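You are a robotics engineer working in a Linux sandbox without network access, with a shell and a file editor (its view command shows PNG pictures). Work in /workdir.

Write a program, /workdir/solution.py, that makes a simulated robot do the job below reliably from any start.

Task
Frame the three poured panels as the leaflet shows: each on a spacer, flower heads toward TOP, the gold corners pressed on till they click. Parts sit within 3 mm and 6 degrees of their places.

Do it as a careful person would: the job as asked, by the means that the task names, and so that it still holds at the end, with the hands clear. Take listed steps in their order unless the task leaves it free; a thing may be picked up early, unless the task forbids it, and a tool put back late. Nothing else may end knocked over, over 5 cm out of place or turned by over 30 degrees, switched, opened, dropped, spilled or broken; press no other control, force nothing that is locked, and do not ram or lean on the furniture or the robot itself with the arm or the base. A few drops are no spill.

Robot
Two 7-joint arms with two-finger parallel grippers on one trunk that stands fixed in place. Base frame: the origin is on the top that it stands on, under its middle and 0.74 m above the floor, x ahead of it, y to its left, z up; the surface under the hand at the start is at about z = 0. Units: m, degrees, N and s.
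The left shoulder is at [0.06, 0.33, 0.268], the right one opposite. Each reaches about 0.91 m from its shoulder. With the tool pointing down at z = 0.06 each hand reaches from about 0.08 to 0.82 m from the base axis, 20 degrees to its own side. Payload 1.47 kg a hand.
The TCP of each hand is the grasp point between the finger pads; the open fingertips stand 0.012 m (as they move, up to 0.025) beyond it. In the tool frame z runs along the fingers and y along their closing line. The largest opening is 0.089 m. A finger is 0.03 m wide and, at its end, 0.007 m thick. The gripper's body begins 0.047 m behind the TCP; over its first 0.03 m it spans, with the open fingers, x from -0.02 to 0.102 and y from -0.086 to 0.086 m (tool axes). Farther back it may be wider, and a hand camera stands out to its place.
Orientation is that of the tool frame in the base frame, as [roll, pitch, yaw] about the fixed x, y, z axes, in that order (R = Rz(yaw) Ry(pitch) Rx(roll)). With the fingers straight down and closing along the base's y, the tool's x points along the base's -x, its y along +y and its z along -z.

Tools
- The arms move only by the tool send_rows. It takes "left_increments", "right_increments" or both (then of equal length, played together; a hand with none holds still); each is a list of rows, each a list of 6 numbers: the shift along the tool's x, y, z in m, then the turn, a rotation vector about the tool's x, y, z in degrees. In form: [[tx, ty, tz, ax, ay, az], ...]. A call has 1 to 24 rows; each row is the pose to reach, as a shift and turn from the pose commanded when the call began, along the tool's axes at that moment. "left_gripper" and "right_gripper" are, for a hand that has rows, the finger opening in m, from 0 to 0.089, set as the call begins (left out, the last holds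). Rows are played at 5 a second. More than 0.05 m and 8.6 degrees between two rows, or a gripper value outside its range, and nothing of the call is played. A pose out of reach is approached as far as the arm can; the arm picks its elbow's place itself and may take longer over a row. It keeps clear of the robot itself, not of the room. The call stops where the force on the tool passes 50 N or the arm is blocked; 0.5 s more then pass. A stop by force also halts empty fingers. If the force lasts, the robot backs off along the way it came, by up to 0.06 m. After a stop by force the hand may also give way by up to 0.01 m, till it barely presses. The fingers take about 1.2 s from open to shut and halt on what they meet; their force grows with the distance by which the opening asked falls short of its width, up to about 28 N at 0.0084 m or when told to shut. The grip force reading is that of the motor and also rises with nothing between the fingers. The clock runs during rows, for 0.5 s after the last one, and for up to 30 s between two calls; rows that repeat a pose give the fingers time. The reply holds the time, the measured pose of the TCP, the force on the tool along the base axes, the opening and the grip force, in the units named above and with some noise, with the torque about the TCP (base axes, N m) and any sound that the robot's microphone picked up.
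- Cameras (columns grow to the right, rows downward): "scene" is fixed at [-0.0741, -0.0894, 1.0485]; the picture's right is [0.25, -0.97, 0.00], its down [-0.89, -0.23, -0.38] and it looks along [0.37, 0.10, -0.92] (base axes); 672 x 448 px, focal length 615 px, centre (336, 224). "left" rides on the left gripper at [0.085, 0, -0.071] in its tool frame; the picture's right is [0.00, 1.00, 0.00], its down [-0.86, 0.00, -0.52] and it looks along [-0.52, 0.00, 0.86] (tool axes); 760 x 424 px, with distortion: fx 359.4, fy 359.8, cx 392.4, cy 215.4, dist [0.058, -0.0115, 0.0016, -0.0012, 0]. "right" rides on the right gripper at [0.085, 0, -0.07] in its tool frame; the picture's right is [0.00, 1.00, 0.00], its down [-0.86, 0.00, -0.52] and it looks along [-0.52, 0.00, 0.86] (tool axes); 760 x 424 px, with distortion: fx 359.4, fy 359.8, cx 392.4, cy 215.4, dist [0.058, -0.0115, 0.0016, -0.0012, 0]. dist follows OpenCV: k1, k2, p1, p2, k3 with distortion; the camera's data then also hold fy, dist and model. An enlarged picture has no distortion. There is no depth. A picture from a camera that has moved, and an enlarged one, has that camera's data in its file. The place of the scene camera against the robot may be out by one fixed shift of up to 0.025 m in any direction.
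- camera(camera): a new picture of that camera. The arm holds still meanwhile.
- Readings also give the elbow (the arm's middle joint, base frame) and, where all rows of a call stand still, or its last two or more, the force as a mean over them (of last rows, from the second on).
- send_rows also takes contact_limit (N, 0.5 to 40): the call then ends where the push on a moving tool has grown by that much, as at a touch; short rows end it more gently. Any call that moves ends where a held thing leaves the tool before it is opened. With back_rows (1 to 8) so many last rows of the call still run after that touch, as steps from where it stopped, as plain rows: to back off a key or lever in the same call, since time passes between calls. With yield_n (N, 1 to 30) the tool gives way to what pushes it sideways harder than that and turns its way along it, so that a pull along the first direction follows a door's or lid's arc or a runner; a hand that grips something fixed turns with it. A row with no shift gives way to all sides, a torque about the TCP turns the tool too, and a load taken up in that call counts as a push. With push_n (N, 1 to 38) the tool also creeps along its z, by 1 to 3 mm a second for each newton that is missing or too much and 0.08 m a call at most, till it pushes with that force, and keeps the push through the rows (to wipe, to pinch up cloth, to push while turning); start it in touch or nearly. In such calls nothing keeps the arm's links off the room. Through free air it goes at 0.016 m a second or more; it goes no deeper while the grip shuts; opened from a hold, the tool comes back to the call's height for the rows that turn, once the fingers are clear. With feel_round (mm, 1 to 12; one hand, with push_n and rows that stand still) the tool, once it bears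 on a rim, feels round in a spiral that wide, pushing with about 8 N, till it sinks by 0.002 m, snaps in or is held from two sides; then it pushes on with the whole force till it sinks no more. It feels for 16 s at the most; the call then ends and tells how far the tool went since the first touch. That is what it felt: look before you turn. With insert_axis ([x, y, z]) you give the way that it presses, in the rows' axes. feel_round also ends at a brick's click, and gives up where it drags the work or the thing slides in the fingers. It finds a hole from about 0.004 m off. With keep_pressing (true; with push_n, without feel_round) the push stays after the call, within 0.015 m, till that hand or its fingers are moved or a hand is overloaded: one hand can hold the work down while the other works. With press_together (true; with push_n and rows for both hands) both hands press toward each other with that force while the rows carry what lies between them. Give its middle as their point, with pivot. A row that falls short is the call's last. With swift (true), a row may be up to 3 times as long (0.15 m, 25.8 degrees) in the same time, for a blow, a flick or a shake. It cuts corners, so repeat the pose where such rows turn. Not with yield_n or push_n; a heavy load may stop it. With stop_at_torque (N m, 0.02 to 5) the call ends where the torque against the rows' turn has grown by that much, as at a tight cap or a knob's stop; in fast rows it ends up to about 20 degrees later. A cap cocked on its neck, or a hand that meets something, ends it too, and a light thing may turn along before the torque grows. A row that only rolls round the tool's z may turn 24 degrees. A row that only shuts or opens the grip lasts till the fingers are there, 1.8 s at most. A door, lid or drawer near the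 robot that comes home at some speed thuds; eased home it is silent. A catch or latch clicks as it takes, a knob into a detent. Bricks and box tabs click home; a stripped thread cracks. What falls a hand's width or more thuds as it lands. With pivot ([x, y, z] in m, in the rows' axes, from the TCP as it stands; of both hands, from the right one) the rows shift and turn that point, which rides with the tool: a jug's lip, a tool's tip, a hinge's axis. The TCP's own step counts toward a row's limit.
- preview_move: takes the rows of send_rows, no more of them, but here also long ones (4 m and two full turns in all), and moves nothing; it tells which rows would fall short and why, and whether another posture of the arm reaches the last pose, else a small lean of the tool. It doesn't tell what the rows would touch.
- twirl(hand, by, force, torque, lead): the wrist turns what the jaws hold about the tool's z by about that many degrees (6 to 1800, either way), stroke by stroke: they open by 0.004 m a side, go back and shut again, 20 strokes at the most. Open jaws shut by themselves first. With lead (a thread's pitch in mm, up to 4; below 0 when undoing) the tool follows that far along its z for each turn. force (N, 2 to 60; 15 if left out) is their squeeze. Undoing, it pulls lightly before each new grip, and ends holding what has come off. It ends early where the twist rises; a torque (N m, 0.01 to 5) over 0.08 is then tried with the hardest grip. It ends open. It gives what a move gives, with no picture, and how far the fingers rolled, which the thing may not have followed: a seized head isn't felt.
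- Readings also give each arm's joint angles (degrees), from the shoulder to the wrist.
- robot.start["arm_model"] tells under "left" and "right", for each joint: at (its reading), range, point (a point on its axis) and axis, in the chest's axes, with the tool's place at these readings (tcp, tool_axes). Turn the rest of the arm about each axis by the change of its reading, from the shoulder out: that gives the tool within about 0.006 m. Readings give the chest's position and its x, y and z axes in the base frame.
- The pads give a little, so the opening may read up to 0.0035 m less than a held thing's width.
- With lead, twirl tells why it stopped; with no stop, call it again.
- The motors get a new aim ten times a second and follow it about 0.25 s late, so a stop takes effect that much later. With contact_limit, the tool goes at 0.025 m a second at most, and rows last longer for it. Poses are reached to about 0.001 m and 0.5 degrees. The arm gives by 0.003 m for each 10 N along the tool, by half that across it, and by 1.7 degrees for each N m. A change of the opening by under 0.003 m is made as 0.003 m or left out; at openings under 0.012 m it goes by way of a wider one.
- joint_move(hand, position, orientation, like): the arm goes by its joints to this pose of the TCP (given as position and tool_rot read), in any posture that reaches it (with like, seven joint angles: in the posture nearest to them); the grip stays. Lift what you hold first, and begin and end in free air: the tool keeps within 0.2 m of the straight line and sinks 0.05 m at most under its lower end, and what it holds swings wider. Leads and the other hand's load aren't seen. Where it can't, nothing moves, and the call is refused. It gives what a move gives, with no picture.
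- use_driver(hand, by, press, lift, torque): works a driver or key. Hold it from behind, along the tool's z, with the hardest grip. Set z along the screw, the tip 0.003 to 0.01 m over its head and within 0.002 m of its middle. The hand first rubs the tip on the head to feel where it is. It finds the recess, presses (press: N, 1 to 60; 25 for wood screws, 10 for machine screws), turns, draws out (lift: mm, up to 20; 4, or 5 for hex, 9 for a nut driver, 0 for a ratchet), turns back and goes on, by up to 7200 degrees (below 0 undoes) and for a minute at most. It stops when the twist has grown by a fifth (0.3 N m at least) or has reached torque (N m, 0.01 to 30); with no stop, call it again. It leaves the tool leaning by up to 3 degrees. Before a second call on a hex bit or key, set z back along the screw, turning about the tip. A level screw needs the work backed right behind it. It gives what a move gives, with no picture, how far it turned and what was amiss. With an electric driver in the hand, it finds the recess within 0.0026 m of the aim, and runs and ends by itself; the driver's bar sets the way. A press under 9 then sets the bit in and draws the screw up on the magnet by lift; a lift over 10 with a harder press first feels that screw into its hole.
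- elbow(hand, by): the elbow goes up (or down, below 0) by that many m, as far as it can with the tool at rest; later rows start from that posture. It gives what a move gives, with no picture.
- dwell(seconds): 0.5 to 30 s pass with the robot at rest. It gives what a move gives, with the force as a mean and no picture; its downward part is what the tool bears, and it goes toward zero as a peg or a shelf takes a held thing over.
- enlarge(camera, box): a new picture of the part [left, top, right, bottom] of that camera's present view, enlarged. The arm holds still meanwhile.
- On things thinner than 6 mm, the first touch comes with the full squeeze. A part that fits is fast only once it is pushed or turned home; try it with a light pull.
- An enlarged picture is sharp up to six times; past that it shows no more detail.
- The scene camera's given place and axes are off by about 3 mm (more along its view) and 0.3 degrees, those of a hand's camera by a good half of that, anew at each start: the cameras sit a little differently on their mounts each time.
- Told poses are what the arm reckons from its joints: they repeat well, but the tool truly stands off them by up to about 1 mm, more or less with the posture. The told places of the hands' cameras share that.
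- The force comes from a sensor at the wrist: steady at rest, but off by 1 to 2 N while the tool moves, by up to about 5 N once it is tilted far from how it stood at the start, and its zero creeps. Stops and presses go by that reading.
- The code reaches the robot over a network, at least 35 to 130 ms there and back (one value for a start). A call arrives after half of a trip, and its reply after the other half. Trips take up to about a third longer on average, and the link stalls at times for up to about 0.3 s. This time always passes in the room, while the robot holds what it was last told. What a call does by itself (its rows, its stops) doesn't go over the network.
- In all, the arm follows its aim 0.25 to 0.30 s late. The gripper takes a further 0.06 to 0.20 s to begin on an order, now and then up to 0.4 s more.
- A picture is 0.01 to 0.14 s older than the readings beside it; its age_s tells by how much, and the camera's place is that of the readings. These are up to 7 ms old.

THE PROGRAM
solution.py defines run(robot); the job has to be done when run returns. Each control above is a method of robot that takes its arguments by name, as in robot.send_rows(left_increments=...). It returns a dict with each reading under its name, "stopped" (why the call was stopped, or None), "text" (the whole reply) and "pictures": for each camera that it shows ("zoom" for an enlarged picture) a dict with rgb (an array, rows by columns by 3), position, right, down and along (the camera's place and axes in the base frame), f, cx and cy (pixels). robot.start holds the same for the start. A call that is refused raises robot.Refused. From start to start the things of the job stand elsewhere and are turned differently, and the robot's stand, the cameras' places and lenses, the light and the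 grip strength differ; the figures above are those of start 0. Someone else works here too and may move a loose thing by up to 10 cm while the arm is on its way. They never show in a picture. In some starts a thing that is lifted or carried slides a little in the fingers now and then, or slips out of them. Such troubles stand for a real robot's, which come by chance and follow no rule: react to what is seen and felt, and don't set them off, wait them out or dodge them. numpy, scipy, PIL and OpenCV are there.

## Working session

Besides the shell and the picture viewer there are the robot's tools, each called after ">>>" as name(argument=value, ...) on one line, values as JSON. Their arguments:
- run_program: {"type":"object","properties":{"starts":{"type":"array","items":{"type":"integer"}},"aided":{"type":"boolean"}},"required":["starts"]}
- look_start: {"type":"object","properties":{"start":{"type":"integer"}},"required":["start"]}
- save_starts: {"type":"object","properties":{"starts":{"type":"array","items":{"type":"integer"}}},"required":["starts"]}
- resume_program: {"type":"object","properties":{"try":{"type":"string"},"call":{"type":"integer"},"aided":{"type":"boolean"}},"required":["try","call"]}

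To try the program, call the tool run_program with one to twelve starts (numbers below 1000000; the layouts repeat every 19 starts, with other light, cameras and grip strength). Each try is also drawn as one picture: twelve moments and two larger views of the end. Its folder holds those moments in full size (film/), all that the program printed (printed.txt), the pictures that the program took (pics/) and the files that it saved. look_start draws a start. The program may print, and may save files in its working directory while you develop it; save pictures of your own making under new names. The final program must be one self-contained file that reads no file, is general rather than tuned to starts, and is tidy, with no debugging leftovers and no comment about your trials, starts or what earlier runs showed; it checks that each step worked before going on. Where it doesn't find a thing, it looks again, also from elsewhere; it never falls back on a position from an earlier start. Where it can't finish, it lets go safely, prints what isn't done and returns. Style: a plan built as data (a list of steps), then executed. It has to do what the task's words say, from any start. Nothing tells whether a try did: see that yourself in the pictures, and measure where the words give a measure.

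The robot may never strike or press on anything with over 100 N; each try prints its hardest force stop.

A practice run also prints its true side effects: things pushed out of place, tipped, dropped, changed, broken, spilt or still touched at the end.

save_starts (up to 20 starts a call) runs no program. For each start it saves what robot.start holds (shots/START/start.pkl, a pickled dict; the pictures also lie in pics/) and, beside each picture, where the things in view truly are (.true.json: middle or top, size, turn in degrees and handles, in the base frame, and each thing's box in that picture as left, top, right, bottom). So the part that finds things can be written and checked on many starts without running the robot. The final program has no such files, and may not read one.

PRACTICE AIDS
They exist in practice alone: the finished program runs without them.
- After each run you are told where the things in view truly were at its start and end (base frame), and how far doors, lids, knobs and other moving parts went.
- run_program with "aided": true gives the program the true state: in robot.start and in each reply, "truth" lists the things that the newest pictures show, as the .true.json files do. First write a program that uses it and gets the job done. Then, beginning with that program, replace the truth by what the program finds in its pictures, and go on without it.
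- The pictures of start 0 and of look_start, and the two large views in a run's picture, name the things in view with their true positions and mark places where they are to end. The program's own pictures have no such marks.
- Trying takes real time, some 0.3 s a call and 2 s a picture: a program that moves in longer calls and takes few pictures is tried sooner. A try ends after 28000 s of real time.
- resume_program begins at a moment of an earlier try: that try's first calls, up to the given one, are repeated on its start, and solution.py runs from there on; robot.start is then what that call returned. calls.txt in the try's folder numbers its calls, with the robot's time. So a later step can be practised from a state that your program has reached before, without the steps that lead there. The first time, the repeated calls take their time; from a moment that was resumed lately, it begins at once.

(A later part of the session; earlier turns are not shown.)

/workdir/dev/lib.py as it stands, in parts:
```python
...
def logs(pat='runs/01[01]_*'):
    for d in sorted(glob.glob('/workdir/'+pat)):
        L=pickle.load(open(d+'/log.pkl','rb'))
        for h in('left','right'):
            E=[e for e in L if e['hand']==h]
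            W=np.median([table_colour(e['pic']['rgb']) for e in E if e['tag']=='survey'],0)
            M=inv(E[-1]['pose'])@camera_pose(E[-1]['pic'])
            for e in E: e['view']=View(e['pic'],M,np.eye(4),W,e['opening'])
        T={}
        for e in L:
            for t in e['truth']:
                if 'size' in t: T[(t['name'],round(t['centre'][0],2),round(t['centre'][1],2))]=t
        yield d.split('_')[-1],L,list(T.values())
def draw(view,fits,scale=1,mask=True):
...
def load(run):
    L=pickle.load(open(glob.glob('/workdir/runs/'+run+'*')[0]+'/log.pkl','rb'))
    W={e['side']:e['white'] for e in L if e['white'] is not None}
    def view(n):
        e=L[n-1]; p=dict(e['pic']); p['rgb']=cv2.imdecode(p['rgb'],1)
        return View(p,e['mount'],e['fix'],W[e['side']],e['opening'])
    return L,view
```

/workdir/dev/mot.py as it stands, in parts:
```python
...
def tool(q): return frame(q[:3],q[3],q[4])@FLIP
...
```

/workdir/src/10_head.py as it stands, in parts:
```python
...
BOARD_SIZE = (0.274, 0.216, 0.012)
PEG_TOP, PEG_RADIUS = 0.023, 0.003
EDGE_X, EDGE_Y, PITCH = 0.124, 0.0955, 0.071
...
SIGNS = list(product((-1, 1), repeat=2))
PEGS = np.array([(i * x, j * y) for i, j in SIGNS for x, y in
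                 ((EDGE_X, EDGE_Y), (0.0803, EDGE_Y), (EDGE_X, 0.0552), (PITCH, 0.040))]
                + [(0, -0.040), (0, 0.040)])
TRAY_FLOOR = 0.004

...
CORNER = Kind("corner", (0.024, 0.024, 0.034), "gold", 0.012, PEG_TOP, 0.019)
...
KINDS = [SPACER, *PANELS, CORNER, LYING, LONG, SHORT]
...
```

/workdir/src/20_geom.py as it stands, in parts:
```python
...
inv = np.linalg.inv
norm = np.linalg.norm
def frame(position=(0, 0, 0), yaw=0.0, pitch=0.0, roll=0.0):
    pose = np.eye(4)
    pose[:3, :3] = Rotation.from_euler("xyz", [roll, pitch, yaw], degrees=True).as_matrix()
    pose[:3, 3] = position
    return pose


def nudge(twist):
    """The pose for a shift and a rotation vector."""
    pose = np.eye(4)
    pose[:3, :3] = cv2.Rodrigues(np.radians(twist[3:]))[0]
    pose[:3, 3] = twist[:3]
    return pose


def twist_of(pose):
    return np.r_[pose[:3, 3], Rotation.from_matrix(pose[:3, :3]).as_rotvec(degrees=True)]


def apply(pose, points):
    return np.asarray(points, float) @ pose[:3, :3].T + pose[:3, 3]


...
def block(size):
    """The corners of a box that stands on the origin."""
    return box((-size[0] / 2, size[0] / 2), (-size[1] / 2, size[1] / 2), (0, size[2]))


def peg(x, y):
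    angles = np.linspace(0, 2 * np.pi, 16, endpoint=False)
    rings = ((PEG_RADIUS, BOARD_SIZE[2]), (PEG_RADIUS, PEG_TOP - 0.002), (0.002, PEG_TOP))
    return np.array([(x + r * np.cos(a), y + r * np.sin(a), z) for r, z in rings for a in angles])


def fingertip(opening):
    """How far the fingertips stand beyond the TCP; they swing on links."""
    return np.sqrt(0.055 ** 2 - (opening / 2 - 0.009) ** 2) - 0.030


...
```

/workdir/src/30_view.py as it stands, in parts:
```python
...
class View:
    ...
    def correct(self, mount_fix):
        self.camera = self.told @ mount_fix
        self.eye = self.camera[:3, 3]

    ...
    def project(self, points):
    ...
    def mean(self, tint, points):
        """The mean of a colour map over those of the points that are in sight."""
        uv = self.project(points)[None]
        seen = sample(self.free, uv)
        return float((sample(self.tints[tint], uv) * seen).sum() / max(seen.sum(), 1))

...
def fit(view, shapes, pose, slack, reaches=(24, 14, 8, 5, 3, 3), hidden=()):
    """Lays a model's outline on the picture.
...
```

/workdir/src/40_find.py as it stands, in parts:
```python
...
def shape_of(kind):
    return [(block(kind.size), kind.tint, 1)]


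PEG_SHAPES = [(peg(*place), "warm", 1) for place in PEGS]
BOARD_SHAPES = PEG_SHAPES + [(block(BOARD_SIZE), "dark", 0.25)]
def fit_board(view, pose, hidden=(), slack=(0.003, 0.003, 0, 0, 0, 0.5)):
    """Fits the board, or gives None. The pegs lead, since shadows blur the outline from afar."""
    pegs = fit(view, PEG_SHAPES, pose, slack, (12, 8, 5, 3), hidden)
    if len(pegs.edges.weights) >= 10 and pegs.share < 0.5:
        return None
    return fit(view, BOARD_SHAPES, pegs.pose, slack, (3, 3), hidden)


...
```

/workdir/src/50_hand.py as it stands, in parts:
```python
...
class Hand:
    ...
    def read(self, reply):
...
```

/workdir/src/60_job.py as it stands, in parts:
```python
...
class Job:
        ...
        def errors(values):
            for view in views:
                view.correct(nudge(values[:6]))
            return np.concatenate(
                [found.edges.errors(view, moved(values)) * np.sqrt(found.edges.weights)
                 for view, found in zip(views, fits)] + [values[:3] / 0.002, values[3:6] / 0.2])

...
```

View /workdir/view/a.png

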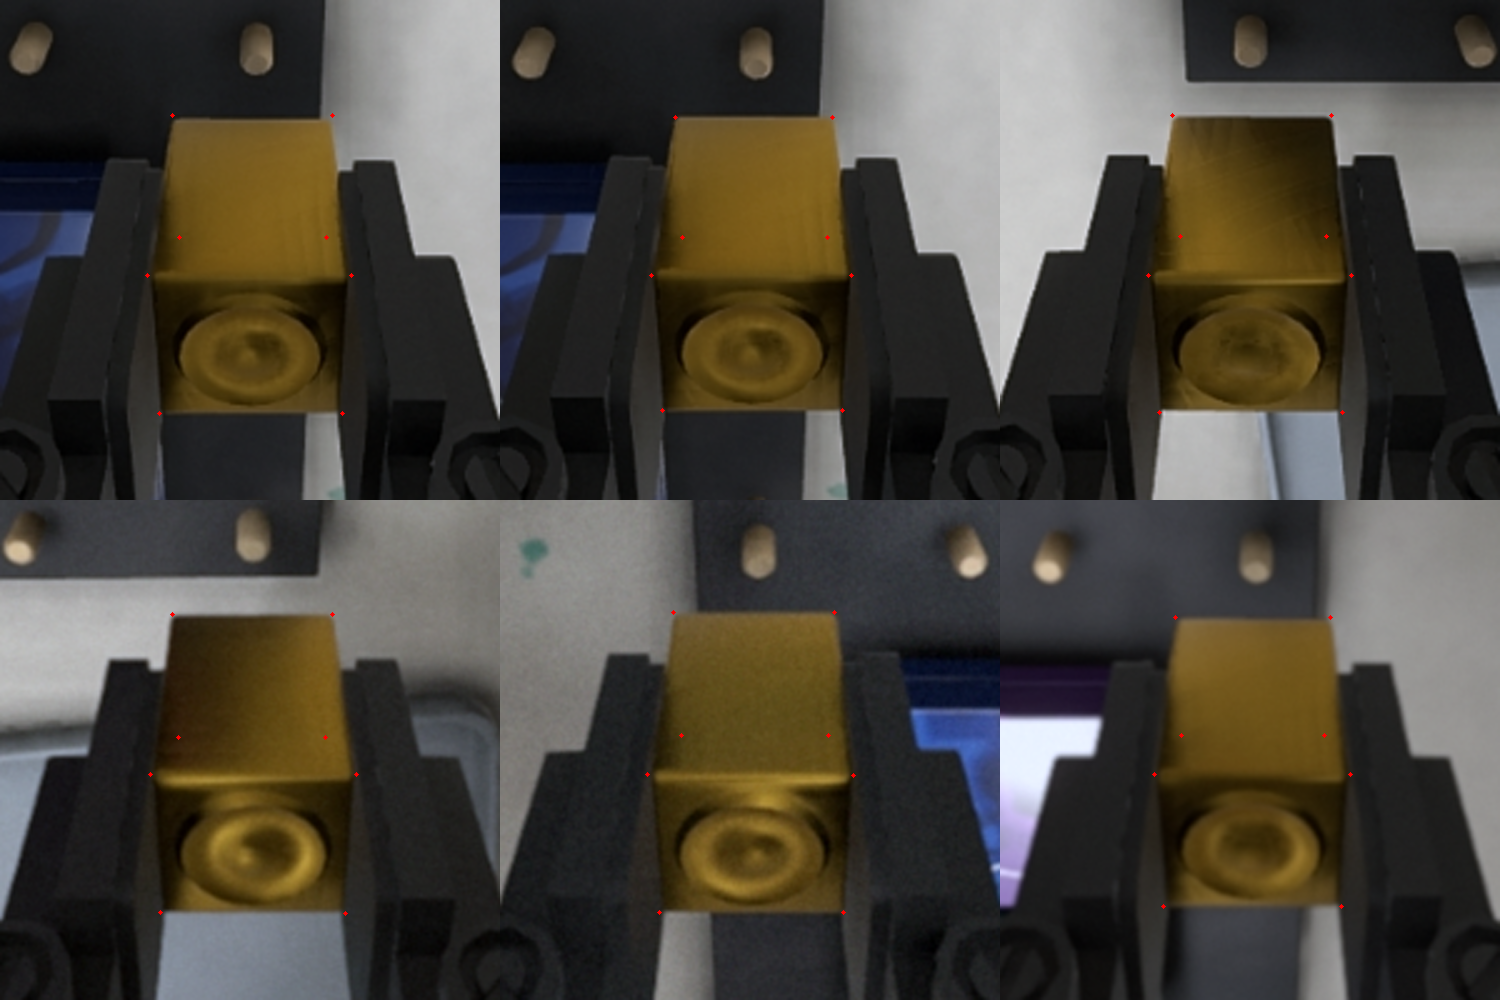

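```bash
cd /workdir && cat > dev/track.py <<'P'
exec(open('/workdir/dev/lib.py').read())
def pose_of(r,s):
    a,b,c=r[s+'_tool_rot']; return frame(r[s+'_position'],c,b,a)
def trace(run):
    R,S=pickle.load(open(glob.glob('/workdir/runs/'+run+'*')[0]+'/calls.pkl','rb'))
    cmd={}; out=[]
    for n,name,k,r,_ in R:
        if name=='joint_move':
            s=k['hand']; o=k['orientation']; cmd[s]=None if r['stopped'] else frame(k['position'],o[2],o[1],o[0])
        elif name=='send_rows':
            s='left' if 'left_increments' in k else 'right'
            if cmd.get(s) is not None: cmd[s]=cmd[s]@nudge(np.array(k[s+'_increments'][-1],float))
            if r['stopped'] or 'push_n' in k: cmd[s]=None
        else: continue
        out.append((n,name,s,k,r,cmd.get(s),pose_of(r,s)))
    return out
P
python3 - <<'P'
exec(open('/workdir/dev/track.py').read())
T=trace('018_start3')
lastq=None
for n,name,s,k,r,c,p in T:
    q=np.array(r[s+'_joint angles'])
    if 1256<=n<=1272 or 1452<=n<=1461 or 108<=n<=115:
        e=np.r_[(p[:3,3]-c[:3,3])*1000,Rotation.from_matrix(p[:3,:3]@c[:3,:3].T).as_rotvec(degrees=True)] if c is not None else None
        print(n,name[:4],s[0],len(k.get(s+'_increments',[])),(p[:3,3]*1000).round(1),'err',None if e is None else e.round(1),'dq',(q-lastq).round(1), 'stop'*bool(r['stopped']))
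    lastq=q
P
```

```text
108 send r 1 [ 290.7 -377.7  127.9] err [-0.2 -0.3 -0.   0.2 -0.1 -0.1] dq [ 0.1 -0.1  0.   0.1  0.  -0.1  0. ] 
109 join r 0 [ 300.1 -377.7  127.7] err [ 0.1 -0.3 -0.2  0.   0.3 -0.3] dq [ 10.6 -17.7 -11.7  14.2  -1.  -15.5   0.9] 
110 join r 0 [ 299.8 -376.9  109.9] err [-0.2  0.1 -0.1 -0.1  0.   0.2] dq [  -0.6    2.4    1.1    2.     0.9   -4.6 -181. ] 
111 join r 0 [ 249.7 -376.9  110. ] err [ 0.2  0.1  0.  -0.1  0.   0.1] dq [ -3.6 -17.9   1.7   8.1   2.1   9.8  -4.1] 
112 send r 2 [ 249.9 -377.5   76.8] err [ 0.4 -0.5 -0.6 -0.1  0.1  0.1] dq [-4.9  6.8  8.7  3.   9.  -9.7 -5.4] 
113 send r 2 [ 249.7 -377.5   77.6] err [ 0.4 -0.8 -0.1 -0.2  0.1  0.1] dq [-1.5 -0.7  2.3 -0.1  2.4  0.6 -1.6] 
114 send r 3 [ 249.2 -376.3   73.5] err [-0.   0.  40.9 -0.2  0.2  0.1] dq [-4.3  0.   7.5  0.   7.5  0.2 -4.4] 
115 send r 2 [ 248.5 -376.7  109.9] err [-0.6 -0.2 40.8 -0.1 -0.1  0.1] dq [-1.3 -8.6 -3.2 -3.2 -3.5 11.5 -0.2] 
1256 join l 0 [382.9  62.  109.6] err [ 0.2 -0.2 -0.4  0.1 -0.1  0.2] dq [-1.6  4.5 -1.3 -5.2 -0.9  0.7 -2.2] 
1257 send l 2 [382.5  62.5  93.2] err [-0.2  0.3 -0.1  0.1 -0.1  0.2] dq [ 0.   2.   0.1  1.  -0.3 -3.   0.3] 
1259 send l 2 [387.8  86.2  93.8] err [-0.6  0.1  0.   0.2  0.   0. ] dq [-1.9 -1.5 -1.4  1.5  0.8  0.7 -4.3] 
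1260 send l 2 [388.3  85.6  86.1] err [-0.2 -0.5  0.3 -0.1 -0.1 -0. ] dq [-0.1  1.   0.   0.4  0.2 -1.8 -0.3] 
1261 send l 2 [388.3  85.8  85.8] err [-0.2 -0.7  0.2 -0.2 -0.1 -0.1] dq [0. 0. 0. 0. 0. 0. 0.] 
1262 send l 2 [388.   86.7  85.4] err [-0.4  0.  -0.2  0.1  0.1 -0.2] dq [ 0.1  0.2  0.  -0.2 -0.4  0.5  0.4] 
1263 send l 2 [388.   86.7  85.4] err [-0.5  0.2 -0.4  0.2  0.2 -0.2] dq [0. 0. 0. 0. 0. 0. 0.] 
1264 send l 22 [389.   86.   78.7] err None dq [-0.1  0.7  0.1  0.8  0.2 -2.4 -0.3] stop
1265 send l 2 [388.9  86.3 109.4] err None dq [-0.1 -3.8  0.1 -1.9  0.3  6.5  0.1] 
1266 join l 0 [383.5  61.4 109.5] err [-0.2 -0.3 -0.5  0.1 -0.   0.1] dq [ 1.5  1.9  1.6 -2.3 -0.3  0.4  3.4] 
1267 send l 2 [383.3  61.7  94.1] err [-0.4  0.   0.3  0.   0.   0.1] dq [-0.1  1.8  0.1  0.9 -0.3 -2.9  0.2] 
1269 send l 2 [388.5  85.7  93.2] err [-0.4 -0.5  0.3 -0.2  0.1  0. ] dq [-2.  -0.9 -1.4  1.   1.5  1.2 -4.7] 
1270 send l 2 [388.6  86.2  84.9] err [-0.5 -0.3  0.1 -0.3  0.2  0. ] dq [ 0.   1.   0.   0.5 -0.1 -1.5  0. ] 
1271 send l 22 [389.   86.7  80.6] err None dq [ 0.   0.6  0.   0.2 -0.6 -0.8  0.5] stop
1272 send l 2 [388.3  86.5 110. ] err None dq [-0.1 -3.9  0.2 -1.3  0.5  5.2 -0.3] 
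1452 join l 0 [395.7  59.6 109.2] err [-0.4  0.3 -0.8  0.2 -0.   0.1] dq [-2.3  6.2 -1.9 -7.3 -1.   1.2 -3.4] 
1453 send l 2 [395.5  59.1  92.9] err [-0.6 -0.2 -0.5  0.1 -0.1  0.1] dq [ 0.   1.9  0.1  0.9 -0.5 -2.9  0.3] 
1455 send l 2 [402.   83.6  93.5] err [-0.8  0.  -0.1 -0.   0.1 -0.2] dq [-2.  -1.6 -1.4  1.8  1.  -0.1 -4.1] 
1456 send l 2 [402.5  84.   85. ] err [-0.5  0.5 -0.5 -0.1  0.1  0.1] dq [ 0.   1.3  0.   0.2 -0.1 -1.3  0.5] 
1457 send l 2 [402.9  82.8  85.9] err [-0.1 -0.4  0.2 -0.1  0.2  0.2] dq [ 0.   0.   0.  -0.2  0.   0.2  0.1] 
1458 send l 2 [402.4  83.9  85.4] err [-0.4  0.4 -0.1 -0.2  0.2 -0.2] dq [ 0.  -0.1  0.   0.3 -0.1 -0.3 -0.6] 
1459 send l 2 [401.6  83.2  84.9] err [-1.2 -0.1 -0.6 -0.2 -0.  -0.1] dq [ 0.1 -0.1  0.1  0.2 -0.3 -0.3  0.9] 
1460 send l 22 [403.1  83.2  80.4] err None dq [ 0.   0.9  0.  -0.1 -0.2 -0.6  0. ] stop
1461 send l 2 [402.6  83.4 110. ] err None dq [-0.2 -4.   0.2 -1.2  0.5  5.1 -0.4] 
```

```bash
cd /workdir && grep -n "bump\|way    spacer" runs/018_start4/printed.txt | cut -c1-110 | head -30; python3 - <<'P'
exec(open('/workdir/dev/track.py').read())
for run,rng in (('018_start3',(111,114)),('018_start3',(200,203)),('018_start4',(78,83)),('018_start4',(168,172)),('018_start4',(221,225))):
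  T=trace(run); print(run)
  for n,name,s,k,r,c,p in T:
    if rng[0]<=n<=rng[1]:
        print(n,name[:4],s[0],(p[:3,3]*1000).round(),np.array(r[s+'_joint angles']),np.array(r[s+'_elbow']),[l[:150] for l in r['text'].split('\n') if not l.startswith(('left','right','chest','t:','stops'))])
R,S=pickle.load(open('/workdir/runs/018_start3/calls.pkl','rb'))
print(R[106][3]['text'],R[105][3]['text'])
import pickle
d=pickle.load(open('/workdir/shots/0/start.pkl','rb')); print([j['range'] for j in d['arm_model']['right']['joints']] if 'joints' in d['arm_model']['right'] else d['arm_model']['right'])
P
```

```text
5: 69/13 R way    spacer 180 0 0.015 0 0.5
7: 76/14 R way    spacer 180 0 0.015 0 0.5
8: 83/14 R bump   [-0.2  0.3 41. ] [ 0.5  0.  -0.1] None
12:123/21 R way    spacer 180 0 0 0 1.6
14:130/22 R way    spacer 180 0 0 0 1.4
19:158/24 R way    spacer 180 0 0 0 2.9
21:164/25 R way    spacer 180 0 0 0 2.2
22:171/25 R bump   [1.3 0.6 1.5] [ 1.   0.6 -0.4] stopped in row 3 (right hand): the force on the tool changed
26:212/32 R way    spacer 180 0 0.015 0 1.5
28:219/33 R way    spacer 180 0 0.015 0 2.5
29:226/33 R bump   [0.8 0.2 1.5] [-0.3 -0.1  0.2] stopped in row 3 (right hand): the force on the tool changed
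33:266/40 R way    spacer 180 0 0.015 0 1.5
35:273/41 R way    spacer 0 0 0 0 0.5
36:278/41 R bump   [0.6 0.4 1.4] [0.1 0.6 0. ] stopped in row 3 (right hand): the force on the tool changed by
40:319/48 R way    spacer 180 0 0.015 0 1.5
42:326/49 R way    spacer 180 0 0.015 0 0.8
43:333/49 R bump   [-0.2 -0.3  1.5] [ 0.4  0.3 -0.2] stopped in row 3 (right hand): the force on the tool chan
47:374/56 R way    spacer 180 0 0 0 1.8
49:381/57 R way    spacer 180 0 0 0 2.4
50:388/57 R bump   [0.3 0.2 1.3] [ 0.2  0.6 -0.1] stopped in row 3 (right hand): the force on the tool changed
54:424/64 L way    spacer 180 0 0 0 1.9
57:433/65 L way    spacer 180 0 0 0 1.0
58:440/65 L bump   [ 0.7 -0.7  1.9] [-0.5  0.4  0.8] stopped in row 3 (left hand): the force on the tool chang
62:479/72 L way    spacer 0 0 0 0 2.1
64:486/73 L way    spacer 0 0 0 0 1.1
69:508/75 L way    spacer 180 0 0 0 1.3
71:515/76 L way    spacer 180 0 0 0 1.3
018_start3
111 join r [ 250. -377.  110.] [-17.4 -55.1   5.  178.1   4.7  57.  -13.9] [-0.14 -0.26  0.48] []
112 send r [ 250. -378.   77.] [-22.3 -48.3  13.7 181.1  13.7  47.3 -19.3] [-0.11 -0.25  0.5 ] []
113 send r [ 250. -378.   78.] [-23.8 -49.   16.  181.   16.1  47.9 -20.9] [-0.11 -0.24  0.5 ] []
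114 send r [ 249. -376.   74.] [-28.1 -49.   23.5 181.   23.6  48.1 -25.3] [-0.1  -0.22  0.5 ] []
018_start3
200 send r [ 235. -376.   32.] [ 27.5 -69.1 -75.9 180.6 -76.1  69.   31.5] [-0.15 -0.5   0.38] []
201 send r [ 235. -376.   32.] [ 27.5 -69.2 -75.8 180.6 -76.1  69.   31.5] [-0.15 -0.5   0.38] []
202 send r [ 234. -376.  110.] [ 28.8 -82.8 -51.7 176.1 -51.4  85.2  29.1] [-0.17 -0.5   0.34] []
203 join r [ 300. -376.  110.] [-14.5 -37.3   4.3 170.    3.5  47.2 -10. ] [-0.07 -0.29  0.53] []
018_start4
78 join r [ 300. -382.  128.] [-14.  -39.6   2.  168.1   1.8  51.5 166.5] [-0.08 -0.29  0.53] []
79 join r [ 301. -381.  110.] [-17.1 -36.9   6.1 169.7   5.1  47.2 -15.6] [-0.07 -0.28  0.53] []
80 join r [ 250. -380.  110.] [-19.3 -55.1   5.9 178.    5.9  56.9 -19. ] [-0.14 -0.25  0.48] []
81 send r [ 249. -381.   77.] [-23.1 -48.2  13.1 181.   13.3  47.3 -23.4] [-0.1  -0.25  0.5 ] []
82 send r [ 249. -381.   78.] [-24.4 -48.6  15.1 181.   15.3  47.6 -24.6] [-0.1  -0.24  0.5 ] []
83 send r [ 248. -380.   73.] [-29.1 -48.8  22.9 181.   23.3  47.9 -29.5] [-0.09 -0.22  0.5 ] []
018_start4
168 join r [ 233. -212.  110.] [ 30.1 -48.7   5.6 175.5   5.2  53.4  30.5] [-0.1  -0.42  0.5 ] []
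169 send r [ 234. -211.   78.] [ 30.3 -41.8   6.1 178.5   5.9  43.3  30.4] [-0.08 -0.4   0.52] []
170 send r [ 234. -211.   78.] [ 30.3 -41.8   6.1 178.6   5.9  43.3  30.4] [-0.08 -0.4   0.52] []
171 send r [ 235. -211.   34.] [ 30.3 -26.9   6.8 180.4   6.7  26.7  30.2] [-0.02 -0.37  0.55] ["stopped in row 3 (right hand): the force on the tool changed by as much as was asked; the commanded pose now lies on the row's line, as far along as t"]
172 send r [ 235. -211.  110.] [ 29.6 -48.3   6.  175.5   5.6  52.9  30.1] [-0.1  -0.42  0.5 ] []
018_start4
221 join r [ 300. -261.  129.] [  17.7  -38.3   -1.9  167.2   -1.5   51.2 -162.7] [-0.07 -0.37  0.53] []
222 join r [ 300. -260.  110.] [ 15.6 -35.2   0.7 168.9   0.6  46.5  14.8] [-0.06 -0.36  0.54] []
223 join r [ 249. -260.  110.] [ 25.2 -52.4  -6.5 177.   -6.2  55.5  23.7] [-0.12 -0.42  0.49] []
224 send r [ 249. -260.   78.] [ 24.7 -45.5  -6.8 180.   -6.7  45.6  23.6] [-0.09 -0.41  0.51] []
225 send r [ 249. -259.   77.] [ 24.8 -44.9  -6.7 180.   -6.6  45.1  23.7] [-0.09 -0.41  0.51] []
right hand would fall short: row 1 (row 1: the arm would meet the robot's body; short by 0.272 m and 66.0 degrees; another posture of the arm reaches the last pose) right hand would fall short: row 1 (row 1: joint 2, 7 at its end (1 is at the shoulder); short by 0.06 m and 103.0 degrees; another posture of the arm reaches the last pose)
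{'at': [83.4, -18.94, -51.74, 122.5, -15.69, 70.37, -141.4], 'range': [[-175.0, 175.0], [-116.0, 118.0], [-175.0, 175.0], [-3.0, 181.0], [-175.0, 175.0], [-95.0, 178.0], [-175.0, 175.0]], 'point': [[0.06, -0.33, 0.0], [0.06, -0.33, 0.0], [0.0491, -0.4245, 0.2772], [0.0936, -0.3987, 0.2877], [0.378, -0.1979, 0.2419], [0.378, -0.1979, 0.2419], [0.4371, -0.1506, 0.1447]], 'axis': [[0.0, 0.0, 1.0], [-0.9934, 0.1149, 0.0], [-0.0373, -0.3225, 0.9458], [-0.5298, 0.8089, 0.2549], [0.7347, 0.5879, -0.3387], [-0.6247, 0.7809, 0.0005], [-0.0026, -0.0014, -1.0]], 'slides': [False, False, False, False, False, False, False], 'tcp': [0.4367, -0.1508, -0.0051], 'tool_axes': [[-1.0, -0.001, 0.0026], [-0.001, 1.0, -0.0014], [-0.0026, -0.0014, -1.0]]}
```

```bash
cd /workdir && awk '/call 720 step/,/call 770 step/' runs/018_start3/printed.txt | cut -c1-170; python3 - <<'P'
exec(open('/workdir/dev/track.py').read())
for run,rng in (('018_start3',(441,446)),('018_start3',(971,975))):
  T=trace(run); print(run)
  for n,name,s,k,r,c,p in T:
    if rng[0]<=n<=rng[1]:
        print(n,name[:4],s[0],(p[:3,3]*1000).round(1),r[s+'_tool_rot'],np.array(k.get(s+'_increments',[[0]])[-1])*1000,np.array(k.get('position',[0]))*1000,[l[:150] for l in r['text'].split('\n') if not l.startswith(('left','right','chest','t:','stops'))])
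# in-hand pose through time, from the live truth
for run in ('018_start3','018_start4','018_start0'):
  T=trace(run); last=None
  for n,name,s,k,r,c,p in T:
    if r[s+'_grasp_force']<10 or r[s+'_grip_width']<.01: last=None; continue
    near=[t for t in r['truth'] if 'size' in t and 'tray' not in t['name'] and 'board' not in t['name'] and abs((inv(p)@np.r_[t['centre'],1])[1])<.003 and norm(np.array(t['centre'])-p[:3,3])<.07]
    if not near: continue
    t=min(near,key=lambda t:norm(np.array(t['centre'])-p[:3,3])); l=(inv(p)@np.r_[t['centre'],1])[:3]*1000
    if last is not None and norm(l-last)>2.2: print(run,n,name,s,t['name'],last.round(),l.round(),t['tilt'],'z',p[2,3],[a for a in k if 'inc' not in a])
    last=l
P
```

```text
---- call 720 step 7 corner
722/89 L way    corner 180 270 0 0 0.4
726/90 L sight  corner [409. 199.] [0.82 0.66 0.62] err [ 0.8 -0.1] yaw -1 tilt 0 z [0.004, 0.038] hollow 0.36
728/90 L way    corner 0 270 0 0 0.4
734/90 L grip   0.0
TROUBLE the fingers missed the corner
770/97 L survey [ 0.33 -0.  ] -10 sho(320,304,0) sho(320,254,177) corL(306,200,115) lon(322,398,177) lon(322,350,177) corL(218,192,12) cor(360,200,7)
---- call 770 step 7 corner
018_start3
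441 send l [198.9 -77.5  62.3] [-180.0, -0.2, -9.6] [   0.     -0.18   18.07   -0.02 -100.     12.52] [0] ["stopped in row 6 (left hand): the force on the tool changed by as much as was asked; the commanded pose now lies on the row's line, as far along as th"]
442 send l [199.  -77.5  62.3] [179.9, 0.0, -9.6] [-0.  0.  0. -0.  0. -0.] [0] []
443 send l [198.5 -75.8 105.1] [-179.9, 0.0, -9.6] [  0.08   0.04 -47.7   50.     0.     0.09] [0] []
444 send r [ 260.1 -619.6  220.2] [-180.0, -0.1, 90.0] [0. 0. 0. 0. 0. 0.] [0] []
445 join l [299.8 -75.7 109.8] [-179.9, 0.1, -9.6] [0] [300.  -75.8 110. ] []
446 join l [324.2  62.1 110. ] [179.9, 0.0, -5.6] [0] [324.39  62.14 110.  ] []
018_start3
971 send r [ 437.  -111.8   62.5] [-179.9, 0.0, 80.3] [  -0.07    0.19   18.33  149.82 -150.18   67.42] [0] ["stopped in row 5 (right hand): the force on the tool changed by as much as was asked; the commanded pose now lies on the row's line, as far along as t"]
972 send r [ 437.  -111.8   62.5] [179.8, -0.1, 80.3] [   0.    0.    0. -100.    0.    0.] [0] []
973 send r [ 435.5 -113.2  105.3] [-179.9, 0.1, 80.3] [  0.04   0.08 -47.5  100.     0.     0.09] [0] []
974 join r [ 350.7 -113.4  109.7] [179.9, 0.1, 80.3] [0] [ 350.  -113.2  110. ] []
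975 join r [ 350.5 -268.5  109.6] [-179.8, 0.0, 30.2] [0] [ 350.   -267.53  110.  ] []
018_start3 522 send_rows left corner block [-1.  0. 22.] [-1.  0. 18.] 0 z 0.0472 ['push_n']
018_start3 795 send_rows left corner block [-2.  0. 23.] [-1.  0. 19.] 0 z 0.0476 ['push_n']
018_start3 864 send_rows left corner block [-3. -0. 24.] [-1.  0. 19.] 0 z 0.0475 ['push_n']
018_start3 1145 send_rows right corner block [ 1. -0. 23.] [ 1. -0. 19.] 0 z 0.0479 ['push_n']
018_start3 1223 send_rows right corner block [-1. -0. 23.] [ 1. -1. 19.] 0 z 0.0481 ['push_n']
018_start3 1363 send_rows left long moulding [-41.   0.  23.] [-41.   0.  19.] 7 z 0.0635 ['contact_limit']
018_start3 1373 send_rows left long moulding [-41.   0.  19.] [-41.  -0.  17.] 7 z 0.064 ['contact_limit']
018_start3 1395 send_rows left long moulding [-39.  -0.  14.] [-39.  -1.  17.] 10 z 0.0518 ['contact_limit']
018_start3 1396 send_rows left long moulding [-39.  -1.  17.] [-40.  -0.  23.] 0 z 0.0401 ['contact_limit']
018_start3 1498 send_rows left long moulding [-55.  -0.  26.] [-55.  -0.  23.] 0 z 0.0387 ['contact_limit']
018_start4 669 send_rows left corner block [-1. -0. 23.] [-2. -0. 19.] 0 z 0.048 ['push_n']
018_start4 725 send_rows left corner block [-1.  0. 23.] [-2.  0. 20.] 0 z 0.0486 ['push_n']
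018_start4 810 send_rows right corner block [-0.  0. 23.] [-3. -0.  8.] 0 z 0.0366 ['push_n']
018_start4 902 send_rows right corner block [ 0.  0. 23.] [-3. -1.  8.] 0 z 0.0367 ['push_n']
018_start4 1007 send_rows left short moulding [-14.  -0.  23.] [-14.   0.  21.] 8 z 0.0664 ['contact_limit']
018_start4 1044 send_rows left short moulding [-13.   0.  23.] [-13.   0.  20.] 10 z 0.0646 ['contact_limit']
```

```bash
cd /workdir && python3 - <<'P'
exec(open('/workdir/dev/track.py').read())
import itertools
# corner and moulding places in the board's frame, from the truth in all replies
for run in ('018_start3','018_start4'):
    R,S=pickle.load(open(glob.glob('/workdir/runs/'+run+'*')[0]+'/calls.pkl','rb'))
    D=set()
    for r in R:
        C=[t['centre'] for t in r[3]['truth'] if 'corner' in t['name'] and abs(t['centre'][2]-.029)<.0015 and t['tilt']==0]
        for a,b in itertools.combinations(C,2): D.add((tuple(a),tuple(b)))
    d=np.array([norm(np.subtract(a,b)[:2]) for a,b in D])
    for lo,hi in((.185,.195),(.243,.252),(.305,.318)):
        e=d[(d>lo)&(d<hi)]; print(run,len(e),(e.mean()*1000).round(2) if len(e) else None)
print({t['name']:t['size'] for r in R for t in r[3]['truth'] if 'size' in t})
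print([t for t in R[40][3]['truth'] if 'board' in t['name']])
# bundle fit of the peg places on the calibration views
for run in ('017_start0','018_start3','018_start4'):
    L,view=load(run)
    R,S=pickle.load(open(glob.glob('/workdir/runs/018_start'+run[-1])[0]+'/calls.pkl','rb'))
    B=np.array(S[min(S)]['board'])
    for ns in((8,9,10),(11,12,13)):
        V=[view(n) for n in ns]
        F=[fit_board(v,B,slack=(0.005, 0.005, 0.003, 0.3, 0.3, 2)) for v in V]
        def pegs(p):
            return np.array([(i*x,j*y) for i,j in SIGNS for x,y in((p[0],p[1]),(p[2],p[1]),(p[0],p[3]),(0.071,p[4]))]+[(0,-p[4]),(0,p[4])])
        def err(x):
            P=pegs(x[9:]); out=[]
            for v,f in zip(V,F):
                v.correct(nudge(x[:6])); e=f.edges; m=e.weights==1
                pts=e.points[m].copy(); k=norm(pts[:,None,:2]-PEGS,axis=2).argmin(1); pts[:,:2]+=(P-PEGS)[k]
                out.append(((v.project(apply(B@frame((*x[6:8],0),x[8]),pts))-e.pixels[m])*e.normals[m]).sum(1))
            return np.concatenate(out+[x[:3]/.003,x[3:6]/.3])
        x=least_squares(err,np.r_[np.zeros(9),.124,.0955,.0803,.0552,.04],loss='soft_l1',f_scale=.7,x_scale=[.001]*3+[.1]*3+[.001,.001,.1]+[.001]*5).x
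        print(run,(x[:3]*1000).round(1),(x[9:]*1000).round(2))
P
```

```text
018_start3 8 189.99
018_start3 7 246.79
018_start3 7 311.3
018_start4 6 190.0
018_start4 5 247.18
018_start4 4 311.89
{'backing board': [0.274, 0.216, 0.023], 'spacer block': [0.034, 0.112, 0.014], 'blue canvas panel': [0.055, 0.14, 0.016], 'teal canvas panel': [0.055, 0.14, 0.016], 'purple canvas panel': [0.055, 0.14, 0.016], 'long moulding': [0.222, 0.018, 0.024], 'short moulding': [0.165, 0.018, 0.024], 'corner block': [0.024, 0.024, 0.034], 'panel tray': [0.27, 0.305, 0.011], 'triptych leaflet': [0.42, 0.193, 0.265], 'moulding tray': [0.27, 0.27, 0.011]}
[{'name': 'backing board', 'centre': [0.293, 0.018, 0.012], 'size': [0.274, 0.216, 0.023], 'yaw': 83.0, 'tilt': 0, 'foot_top_z': [0.0, 0.023]}]
017_start0 [ 1.1  2.1 -2.1] [124.06  95.43  80.32  55.18  40.  ]
017_start0 [-1.1  1.7 -2.2] [124.09  95.42  80.4   55.22  39.99]
018_start3 [ 1.4  0.9 -1.9] [124.16  95.41  80.4   55.25  39.93]
018_start3 [-0.5  1.1 -0.3] [124.18  95.5   80.46  55.31  40.04]
018_start4 [ 1.7  0.4 -0.2] [124.23  95.61  80.45  55.27  40.03]
018_start4 [ 0.5 -1.3 -5. ] [124.04  95.55  80.35  55.24  40.14]
```

```bash
cd /workdir && python3 - <<'P'
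exec(open('/workdir/dev/track.py').read())
import itertools
for d in sorted(glob.glob('runs/01[3-8]_*')):
    if not glob.glob(d+'/log.pkl'): continue
    TT=[e['truth'] or [] for e in pickle.load(open(d+'/log.pkl','rb'))]
    if glob.glob(d+'/calls.pkl'): TT=[r[3]['truth'] for r in pickle.load(open(d+'/calls.pkl','rb'))[0]]
    for nm,z in(('spacer',.019),('canvas',.028)):
        D=set()
        for T in TT:
            C=[tuple(t['centre']) for t in T if nm in t['name'] and abs(t['centre'][2]-z)<.0015 and t['tilt']==0]
            for a,b in itertools.combinations(C,2): D.add((a,b))
        e=np.array([norm(np.subtract(a,b)[:2]) for a,b in D])*1000
        print(d[5:],nm,np.sort(e[(e>135)&(e<146)]).round(1),np.sort(e[(e>66)&(e<75)]).round(1))
P
```

```text
016_start13 spacer [141. 141. 142. 142. 142. 142.] [70. 70. 70. 71. 71. 71. 71. 71. 71. 71. 71. 71. 72.]
016_start13 canvas [142. 142. 142. 142.] [70. 70. 71. 71. 71. 71. 71. 72. 72.]
017_start0 spacer [141.3 141.3 141.4 141.7 141.7 142.  142.  142.1 142.2 142.3 142.6 142.6 142.9] [70.  70.2 70.4 70.5 70.5 70.5 70.6 70.8 70.8 70.9 71.2 71.3 71.3 71.3 71.3 71.3 71.3 71.5 71.5 71.5 71.5 71.5 71.5 71.5]
017_start0 canvas [141.4 141.4 141.7 141.7 141.7 142.  142.  142.2 142.9 143.5 143.9] [70.2 70.2 70.2 70.5 70.5 70.5 70.6 70.8 71.2 71.2 71.5 71.5 71.5 71.5 71.5 71.5 71.7 71.7 71.7 71.9 72.2]
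018_start0 spacer [141.9] [70.9 70.9]
018_start0 canvas [] []
018_start3 spacer [141.7 142.9 142.9 143.2] [70.2 70.9 70.9 70.9 71.  71.  71.2 71.2 71.8 71.8 71.8 71.8 72.  72.  72. ]
018_start3 canvas [140.2 140.4 142.4 143.4 143.9 144.  144.  144.  144.  144.  144.2 144.2 144.2 144.4 145. ] [69.2 70.9 70.9 71.  71.  71.  71.  71.  71.  71.2 71.2 71.2 71.2 71.8 72.  72.  72.2 72.8 72.8 73.  73.  73.  73.  73.  73.  73.  73.2]
018_start4 spacer [141.9 142.  142.9 143. ] [70.3 70.5 70.6 71.3 71.3 71.4 71.4 71.4 71.4 71.6 72.4]
018_start4 canvas [139.8 140.7 140.8 142.8 142.9 143.  143. ] [68.3 68.4 70.3 70.5 70.6 71.4 71.4 71.4 71.4 71.6 71.6 71.6 72.4 72.6]
```

```bash
cd /workdir && rm -f view/a.png && python3 - <<'P'
exec(open('/workdir/dev/track.py').read())
out=[]
for run in ('017_start0','018_start3','018_start4'):
    L,view=load(run)
    R,S=pickle.load(open(glob.glob('/workdir/runs/018_start'+run[-1])[0]+'/calls.pkl','rb'))
    B=np.array(S[min(S)]['board'])
    for ns in((8,9,10),(11,12,13)):
        V=[view(n) for n in ns]
        F=[fit_board(v,B,slack=(0.005, 0.005, 0.003, 0.3, 0.3, 2)) for v in V]
        def pegs(p):
            return np.array([(i*x,j*y) for i,j in SIGNS for x,y in((p[0],p[1]),(p[2],p[1]),(p[0],p[3]),(0.071,p[4]))]+[(0,-p[4]),(0,p[4])])
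        grp=np.array([0,1,1,2]*4+[2,2])
        def err(x):
            P=pegs(x[9:]); out=[]
            for v,f in zip(V,F):
                v.correct(nudge(x[:6])); e=f.edges; m=e.weights==1
                pts=e.points[m].copy(); k=norm(pts[:,None,:2]-PEGS,axis=2).argmin(1)
                pts[:,:2]=P[k]+(pts[:,:2]-PEGS[k])*(1+x[17:20][grp[k]]/.003)[:,None]
                pts[:,2]+=x[14:17][grp[k]]*((pts[:,2]-.012)/.009).clip(0,1)
                out.append(((v.project(apply(B@frame((*x[6:8],0),x[8]),pts))-e.pixels[m])*e.normals[m]).sum(1))
            return np.concatenate(out+[x[:3]/.003,x[3:6]/.3])
        r=least_squares(err,np.r_[np.zeros(9),.124,.0955,.0803,.0552,.04,np.zeros(6)],loss='soft_l1',f_scale=.7,x_scale=[.001]*3+[.1]*3+[.001,.001,.1]+[.001]*11); x=r.x
        print(run,(x[:3]*1000).round(1),(x[9:14]*1000).round(2),'dz',(x[14:17]*1000).round(2),'dr',(x[17:]*1000).round(2),r.fun.std().round(2))
L,view=load('018_start3'); v=view(15)
im=draw(v,[],1,False); cv2.imwrite('view/a.png',cv2.resize(im,None,fx=2,fy=2,interpolation=cv2.INTER_CUBIC))
P
```

```text
017_start0 [ 1.1  1.7 -0.7] [123.39  94.92  79.89  54.88  39.95] dz [ 0.24  0.37 -1.07] dr [-0.05 -0.12 -0.37] 0.5
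017_start0 [-1.1  1.4 -1. ] [123.43  94.92  79.95  54.91  39.95] dz [ 0.26  0.8  -0.67] dr [-0.02 -0.2  -0.46] 0.48
018_start3 [ 1.5  0.7 -0.8] [123.48  94.88  79.97  54.93  39.87] dz [ 0.75  0.97 -0.64] dr [-0.11 -0.21 -0.36] 0.56
018_start3 [-0.5  0.9  0.5] [123.7   95.13  80.14  55.08  40.02] dz [ 0.34  0.54 -0.72] dr [-0.02 -0.07 -0.31] 0.54
018_start4 [1.7 0.1 0.8] [123.71  95.21  80.1   55.04  40.02] dz [ 0.13  0.52 -0.76] dr [-0.07 -0.13 -0.34] 0.48
018_start4 [ 0.4 -1.9 -3.4] [123.2   94.93  79.78  54.89  40.05] dz [ 0.42  0.75 -1.27] dr [-0.16 -0.22 -0.35] 0.54
```

View /workdir/view/a.png

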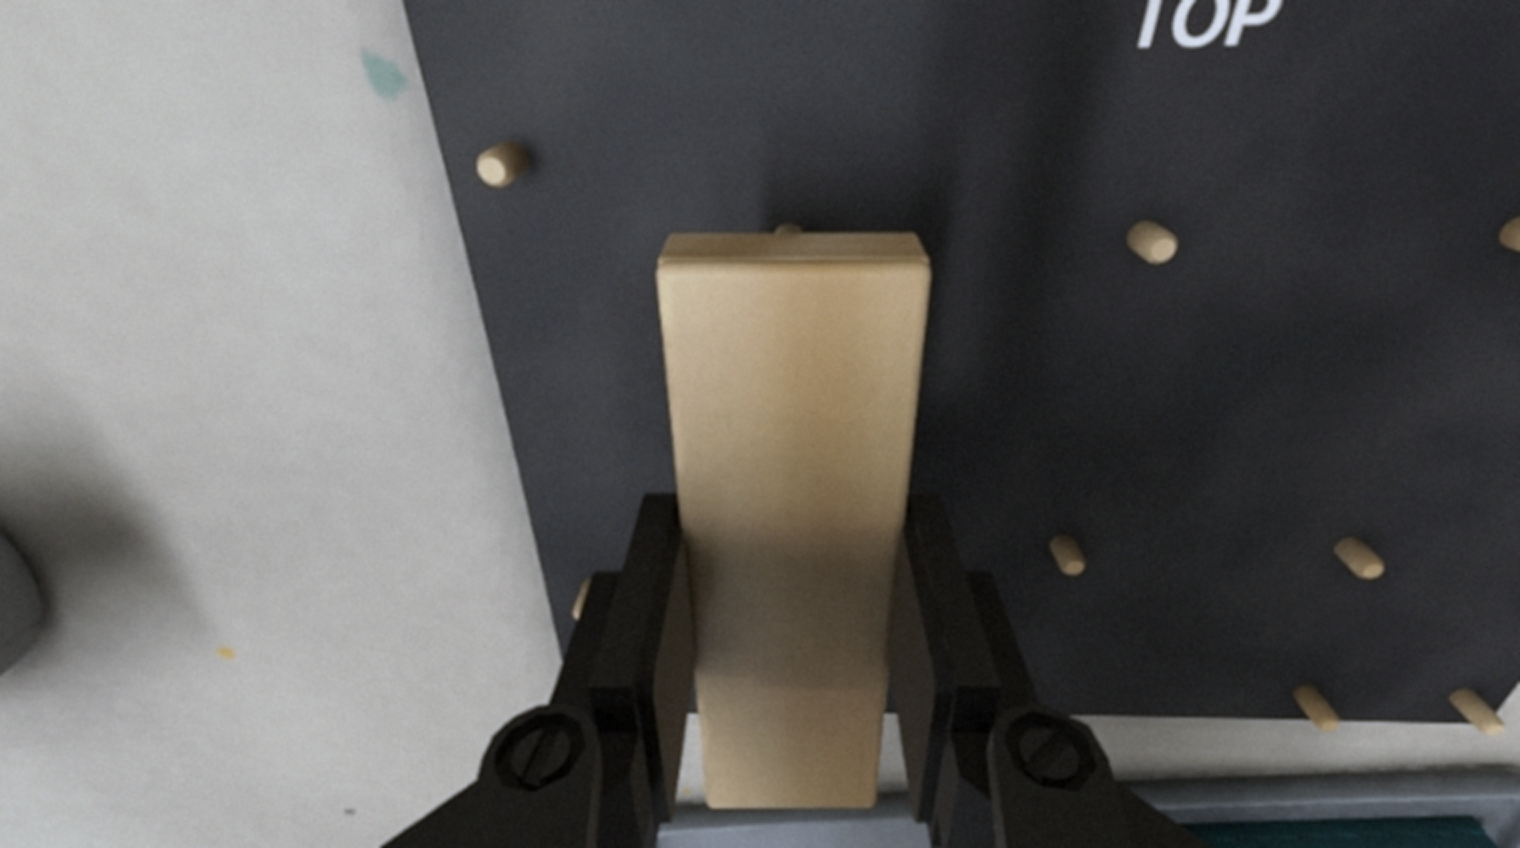

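```bash
cd /workdir && python3 - <<'P'
s=open('src/10_head.py').read()
old=s[s.index("PEG_TOP, PEG_RADIUS"):s.index("TRAY_FLOOR = ")]
new='''EDGE_X, EDGE_Y, PITCH = 0.1235, 0.095, 0.071
PEG_TOP, FRAME_TOP = 0.023, 0.046
TOP_MARK = ((-0.016, 0.016), (0.067, 0.083), (0,))
SIGNS = list(product((-1, 1), repeat=2))
FRAME_PEGS = [(i * x, j * y) for i, j in SIGNS
              for x, y in ((EDGE_X, EDGE_Y), (0.080, EDGE_Y), (EDGE_X, 0.055))]
SPACER_PEGS = list(product((-PITCH, 0, PITCH), (-0.040, 0.040)))
'''
s=s.replace(old,new); open('src/10_head.py','w').write(s)
s=open('src/20_geom.py').read()
old=s[s.index("def peg("):s.index("def fingertip")]
new='''def bevelled(size, bevel=0.0006):
    """The same box with its edges taken off."""
    corners = block(size)
    inward = bevel * np.sign(corners.mean(0) - corners)
    return np.vstack([corners + inward * (1 - axis) for axis in np.eye(3)])


def peg(x, y, radius, top):
    angles = np.linspace(0, 2 * np.pi, 16, endpoint=False)
    rings = ((radius, BOARD_SIZE[2]), (radius, top - 0.002), (radius - 0.001, top))
    return np.array([(x + r * np.cos(a), y + r * np.sin(a), z) for r, z in rings for a in angles])


'''
s=s.replace(old,new); open('src/20_geom.py','w').write(s)
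s=open('src/40_find.py').read()
s=s.replace('PEG_SHAPES = [(peg(*place), "warm", 1) for place in PEGS]','''PEG_SHAPES = ([(peg(*place, 0.0029, 0.0235), "warm", 1) for place in FRAME_PEGS]
              + [(peg(*place, 0.0027, 0.0222), "warm", 1) for place in SPACER_PEGS])''')
s=s.replace("return [(block(kind.size), kind.tint, 1)]","return [(bevelled(kind.size), kind.tint, 1)]")
open('src/40_find.py','w').write(s)
P
cat > dev/recal.py <<'P'
exec(open('/workdir/dev/track.py').read())
def recal(run):
    L,view=load(run)
    R,S=pickle.load(open(glob.glob('/workdir/runs/'+(run if run[:3]!='017' else '018_start0'))[0]+'/calls.pkl','rb'))
    B=np.array(S[min(S)]['board']); fix={}
    for side,ns in(('left',(8,9,10)),('right',(11,12,13))):
        V=[view(n) for n in ns]
        F=[fit_board(v,B,slack=(0.005, 0.005, 0.003, 0.3, 0.3, 2)) for v in V]
        def err(x):
            for v in V: v.correct(nudge(x[:6]))
            return np.concatenate([f.edges.errors(v,B@frame((*x[6:8],0),x[8]))*np.sqrt(f.edges.weights) for v,f in zip(V,F)]+[x[:3]/.002,x[3:6]/.2])
        x=least_squares(err,np.zeros(9),loss='soft_l1',f_scale=.7,x_scale=[.001]*3+[.1]*3+[.001,.001,.1]).x
        fix[side]=nudge(x[:6]); print(run,side,(x[:3]*1000).round(1),x[3:6].round(2))
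    for e in L: e['fix']=fix[e['side']]
    return L,view
P
python3 - <<'P'
exec(open('/workdir/dev/recal.py').read())
import collections
res=collections.defaultdict(list)
for run in ('017_start0','018_start3','018_start4'):
    L,view=recal(run); prev=None
    for n,e in enumerate(L,1):
        first=e['load'] and not prev; prev=e['load']
        if not first: continue
        k=[k for k in KINDS if k.name==e['load'][0]][0]; v=view(n)
        T=[t for t in e['truth'] if 'size' in t and all(w in t['name'] for w in k.name.split())]
        for c in (0,.0004,.0007,.001):
            f=fit(v,[(bevelled(k.size,c+1e-6),k.tint,1)],v.tool@e['load'][1],(.004,.0005,.004,0,0 if k is CORNER else 2,.3))
            d=twist_of(inv(v.tool@e['load'][1])@f.pose)
            ctr=apply(f.pose,(0,0,k.size[2]/2)); t=min(T,key=lambda t:norm(ctr-t['centre']))
            er=f.pose[:3,:3].T@(ctr-t['centre'])
            res[k.name.split()[-1],c].append((d[0]*1000,d[2]*1000,d[4],er[0]*1000,er[2]*1000,f.share))
for k,v in sorted(res.items()): v=np.array(v); print(k,len(v),'dx dz dp errx errz share',v.mean(0),v.std(0))
P
```

```text
017_start0 left [ 1.1  1.9 -2.1] [-0.05 -0.08 -0.02]
017_start0 right [-0.9  1.4 -1.8] [-0.09 -0.04  0.01]
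018_start3 left [ 1.5  0.8 -1.4] [ 0.   -0.01 -0.  ]
018_start3 right [-0.4  1.2 -0.1] [-0.14 -0.12 -0.01]
018_start4 left [1.6 0.1 0.1] [-0.13 -0.04 -0.01]
018_start4 right [ 0.5 -1.5 -5.2] [-0.23 -0.02 -0.01]
('corner', 0) 23 dx dz dp errx errz share [ 2.76 -1.37  0.    2.1  -1.37  0.83] [0.93 0.23 0.   0.71 0.3  0.08]
('corner', 0.0004) 23 dx dz dp errx errz share [ 1.8  -0.29  0.    1.15 -0.29  0.84] [0.9  0.25 0.   0.72 0.31 0.08]
('corner', 0.0007) 23 dx dz dp errx errz share [1.09 0.5  0.   0.43 0.5  0.86] [0.88 0.23 0.   0.72 0.31 0.07]
('corner', 0.001) 23 dx dz dp errx errz share [ 0.34  1.34  0.   -0.32  1.34  0.86] [0.87 0.24 0.   0.74 0.31 0.08]
('moulding', 0) 16 dx dz dp errx errz share [ 1.   -1.1   0.56  0.15 -1.28  0.93] [1.19 0.62 0.35 0.44 0.46 0.05]
('moulding', 0.0004) 16 dx dz dp errx errz share [ 0.87 -0.19  0.23 -0.07 -0.38  0.94] [1.16 0.44 0.28 0.42 0.37 0.05]
('moulding', 0.0007) 16 dx dz dp errx errz share [ 0.75  0.55 -0.04 -0.24  0.36  0.94] [1.14 0.43 0.33 0.41 0.45 0.05]
('moulding', 0.001) 16 dx dz dp errx errz share [ 0.62  1.16 -0.2  -0.4   0.97  0.94] [1.13 0.45 0.33 0.41 0.51 0.05]
('panel', 0) 9 dx dz dp errx errz share [ 0.82 -0.43  0.2   0.96 -0.47  0.85] [0.85 0.2  0.34 1.27 0.36 0.1 ]
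('panel', 0.0004) 9 dx dz dp errx errz share [ 0.68 -0.03  0.21  0.81 -0.07  0.85] [0.84 0.2  0.36 1.28 0.37 0.1 ]
('panel', 0.0007) 9 dx dz dp errx errz share [0.57 0.29 0.2  0.7  0.25 0.85] [0.84 0.22 0.35 1.29 0.37 0.1 ]
('panel', 0.001) 9 dx dz dp errx errz share [0.48 0.55 0.17 0.6  0.51 0.84] [0.83 0.32 0.48 1.3  0.45 0.1 ]
('spacer', 0) 9 dx dz dp errx errz share [ 0.31 -0.62 -0.24  0.67 -0.41  0.97] [0.45 0.22 0.24 0.72 0.34 0.02]
('spacer', 0.0004) 9 dx dz dp errx errz share [ 0.04 -0.2  -0.24  0.4   0.02  0.97] [0.44 0.22 0.21 0.73 0.33 0.02]
('spacer', 0.0007) 9 dx dz dp errx errz share [-0.16  0.11 -0.23  0.2   0.33  0.97] [0.44 0.21 0.21 0.72 0.34 0.02]
('spacer', 0.001) 9 dx dz dp errx errz share [-0.35  0.4  -0.22  0.01  0.62  0.97] [0.45 0.22 0.23 0.73 0.33 0.02]
```

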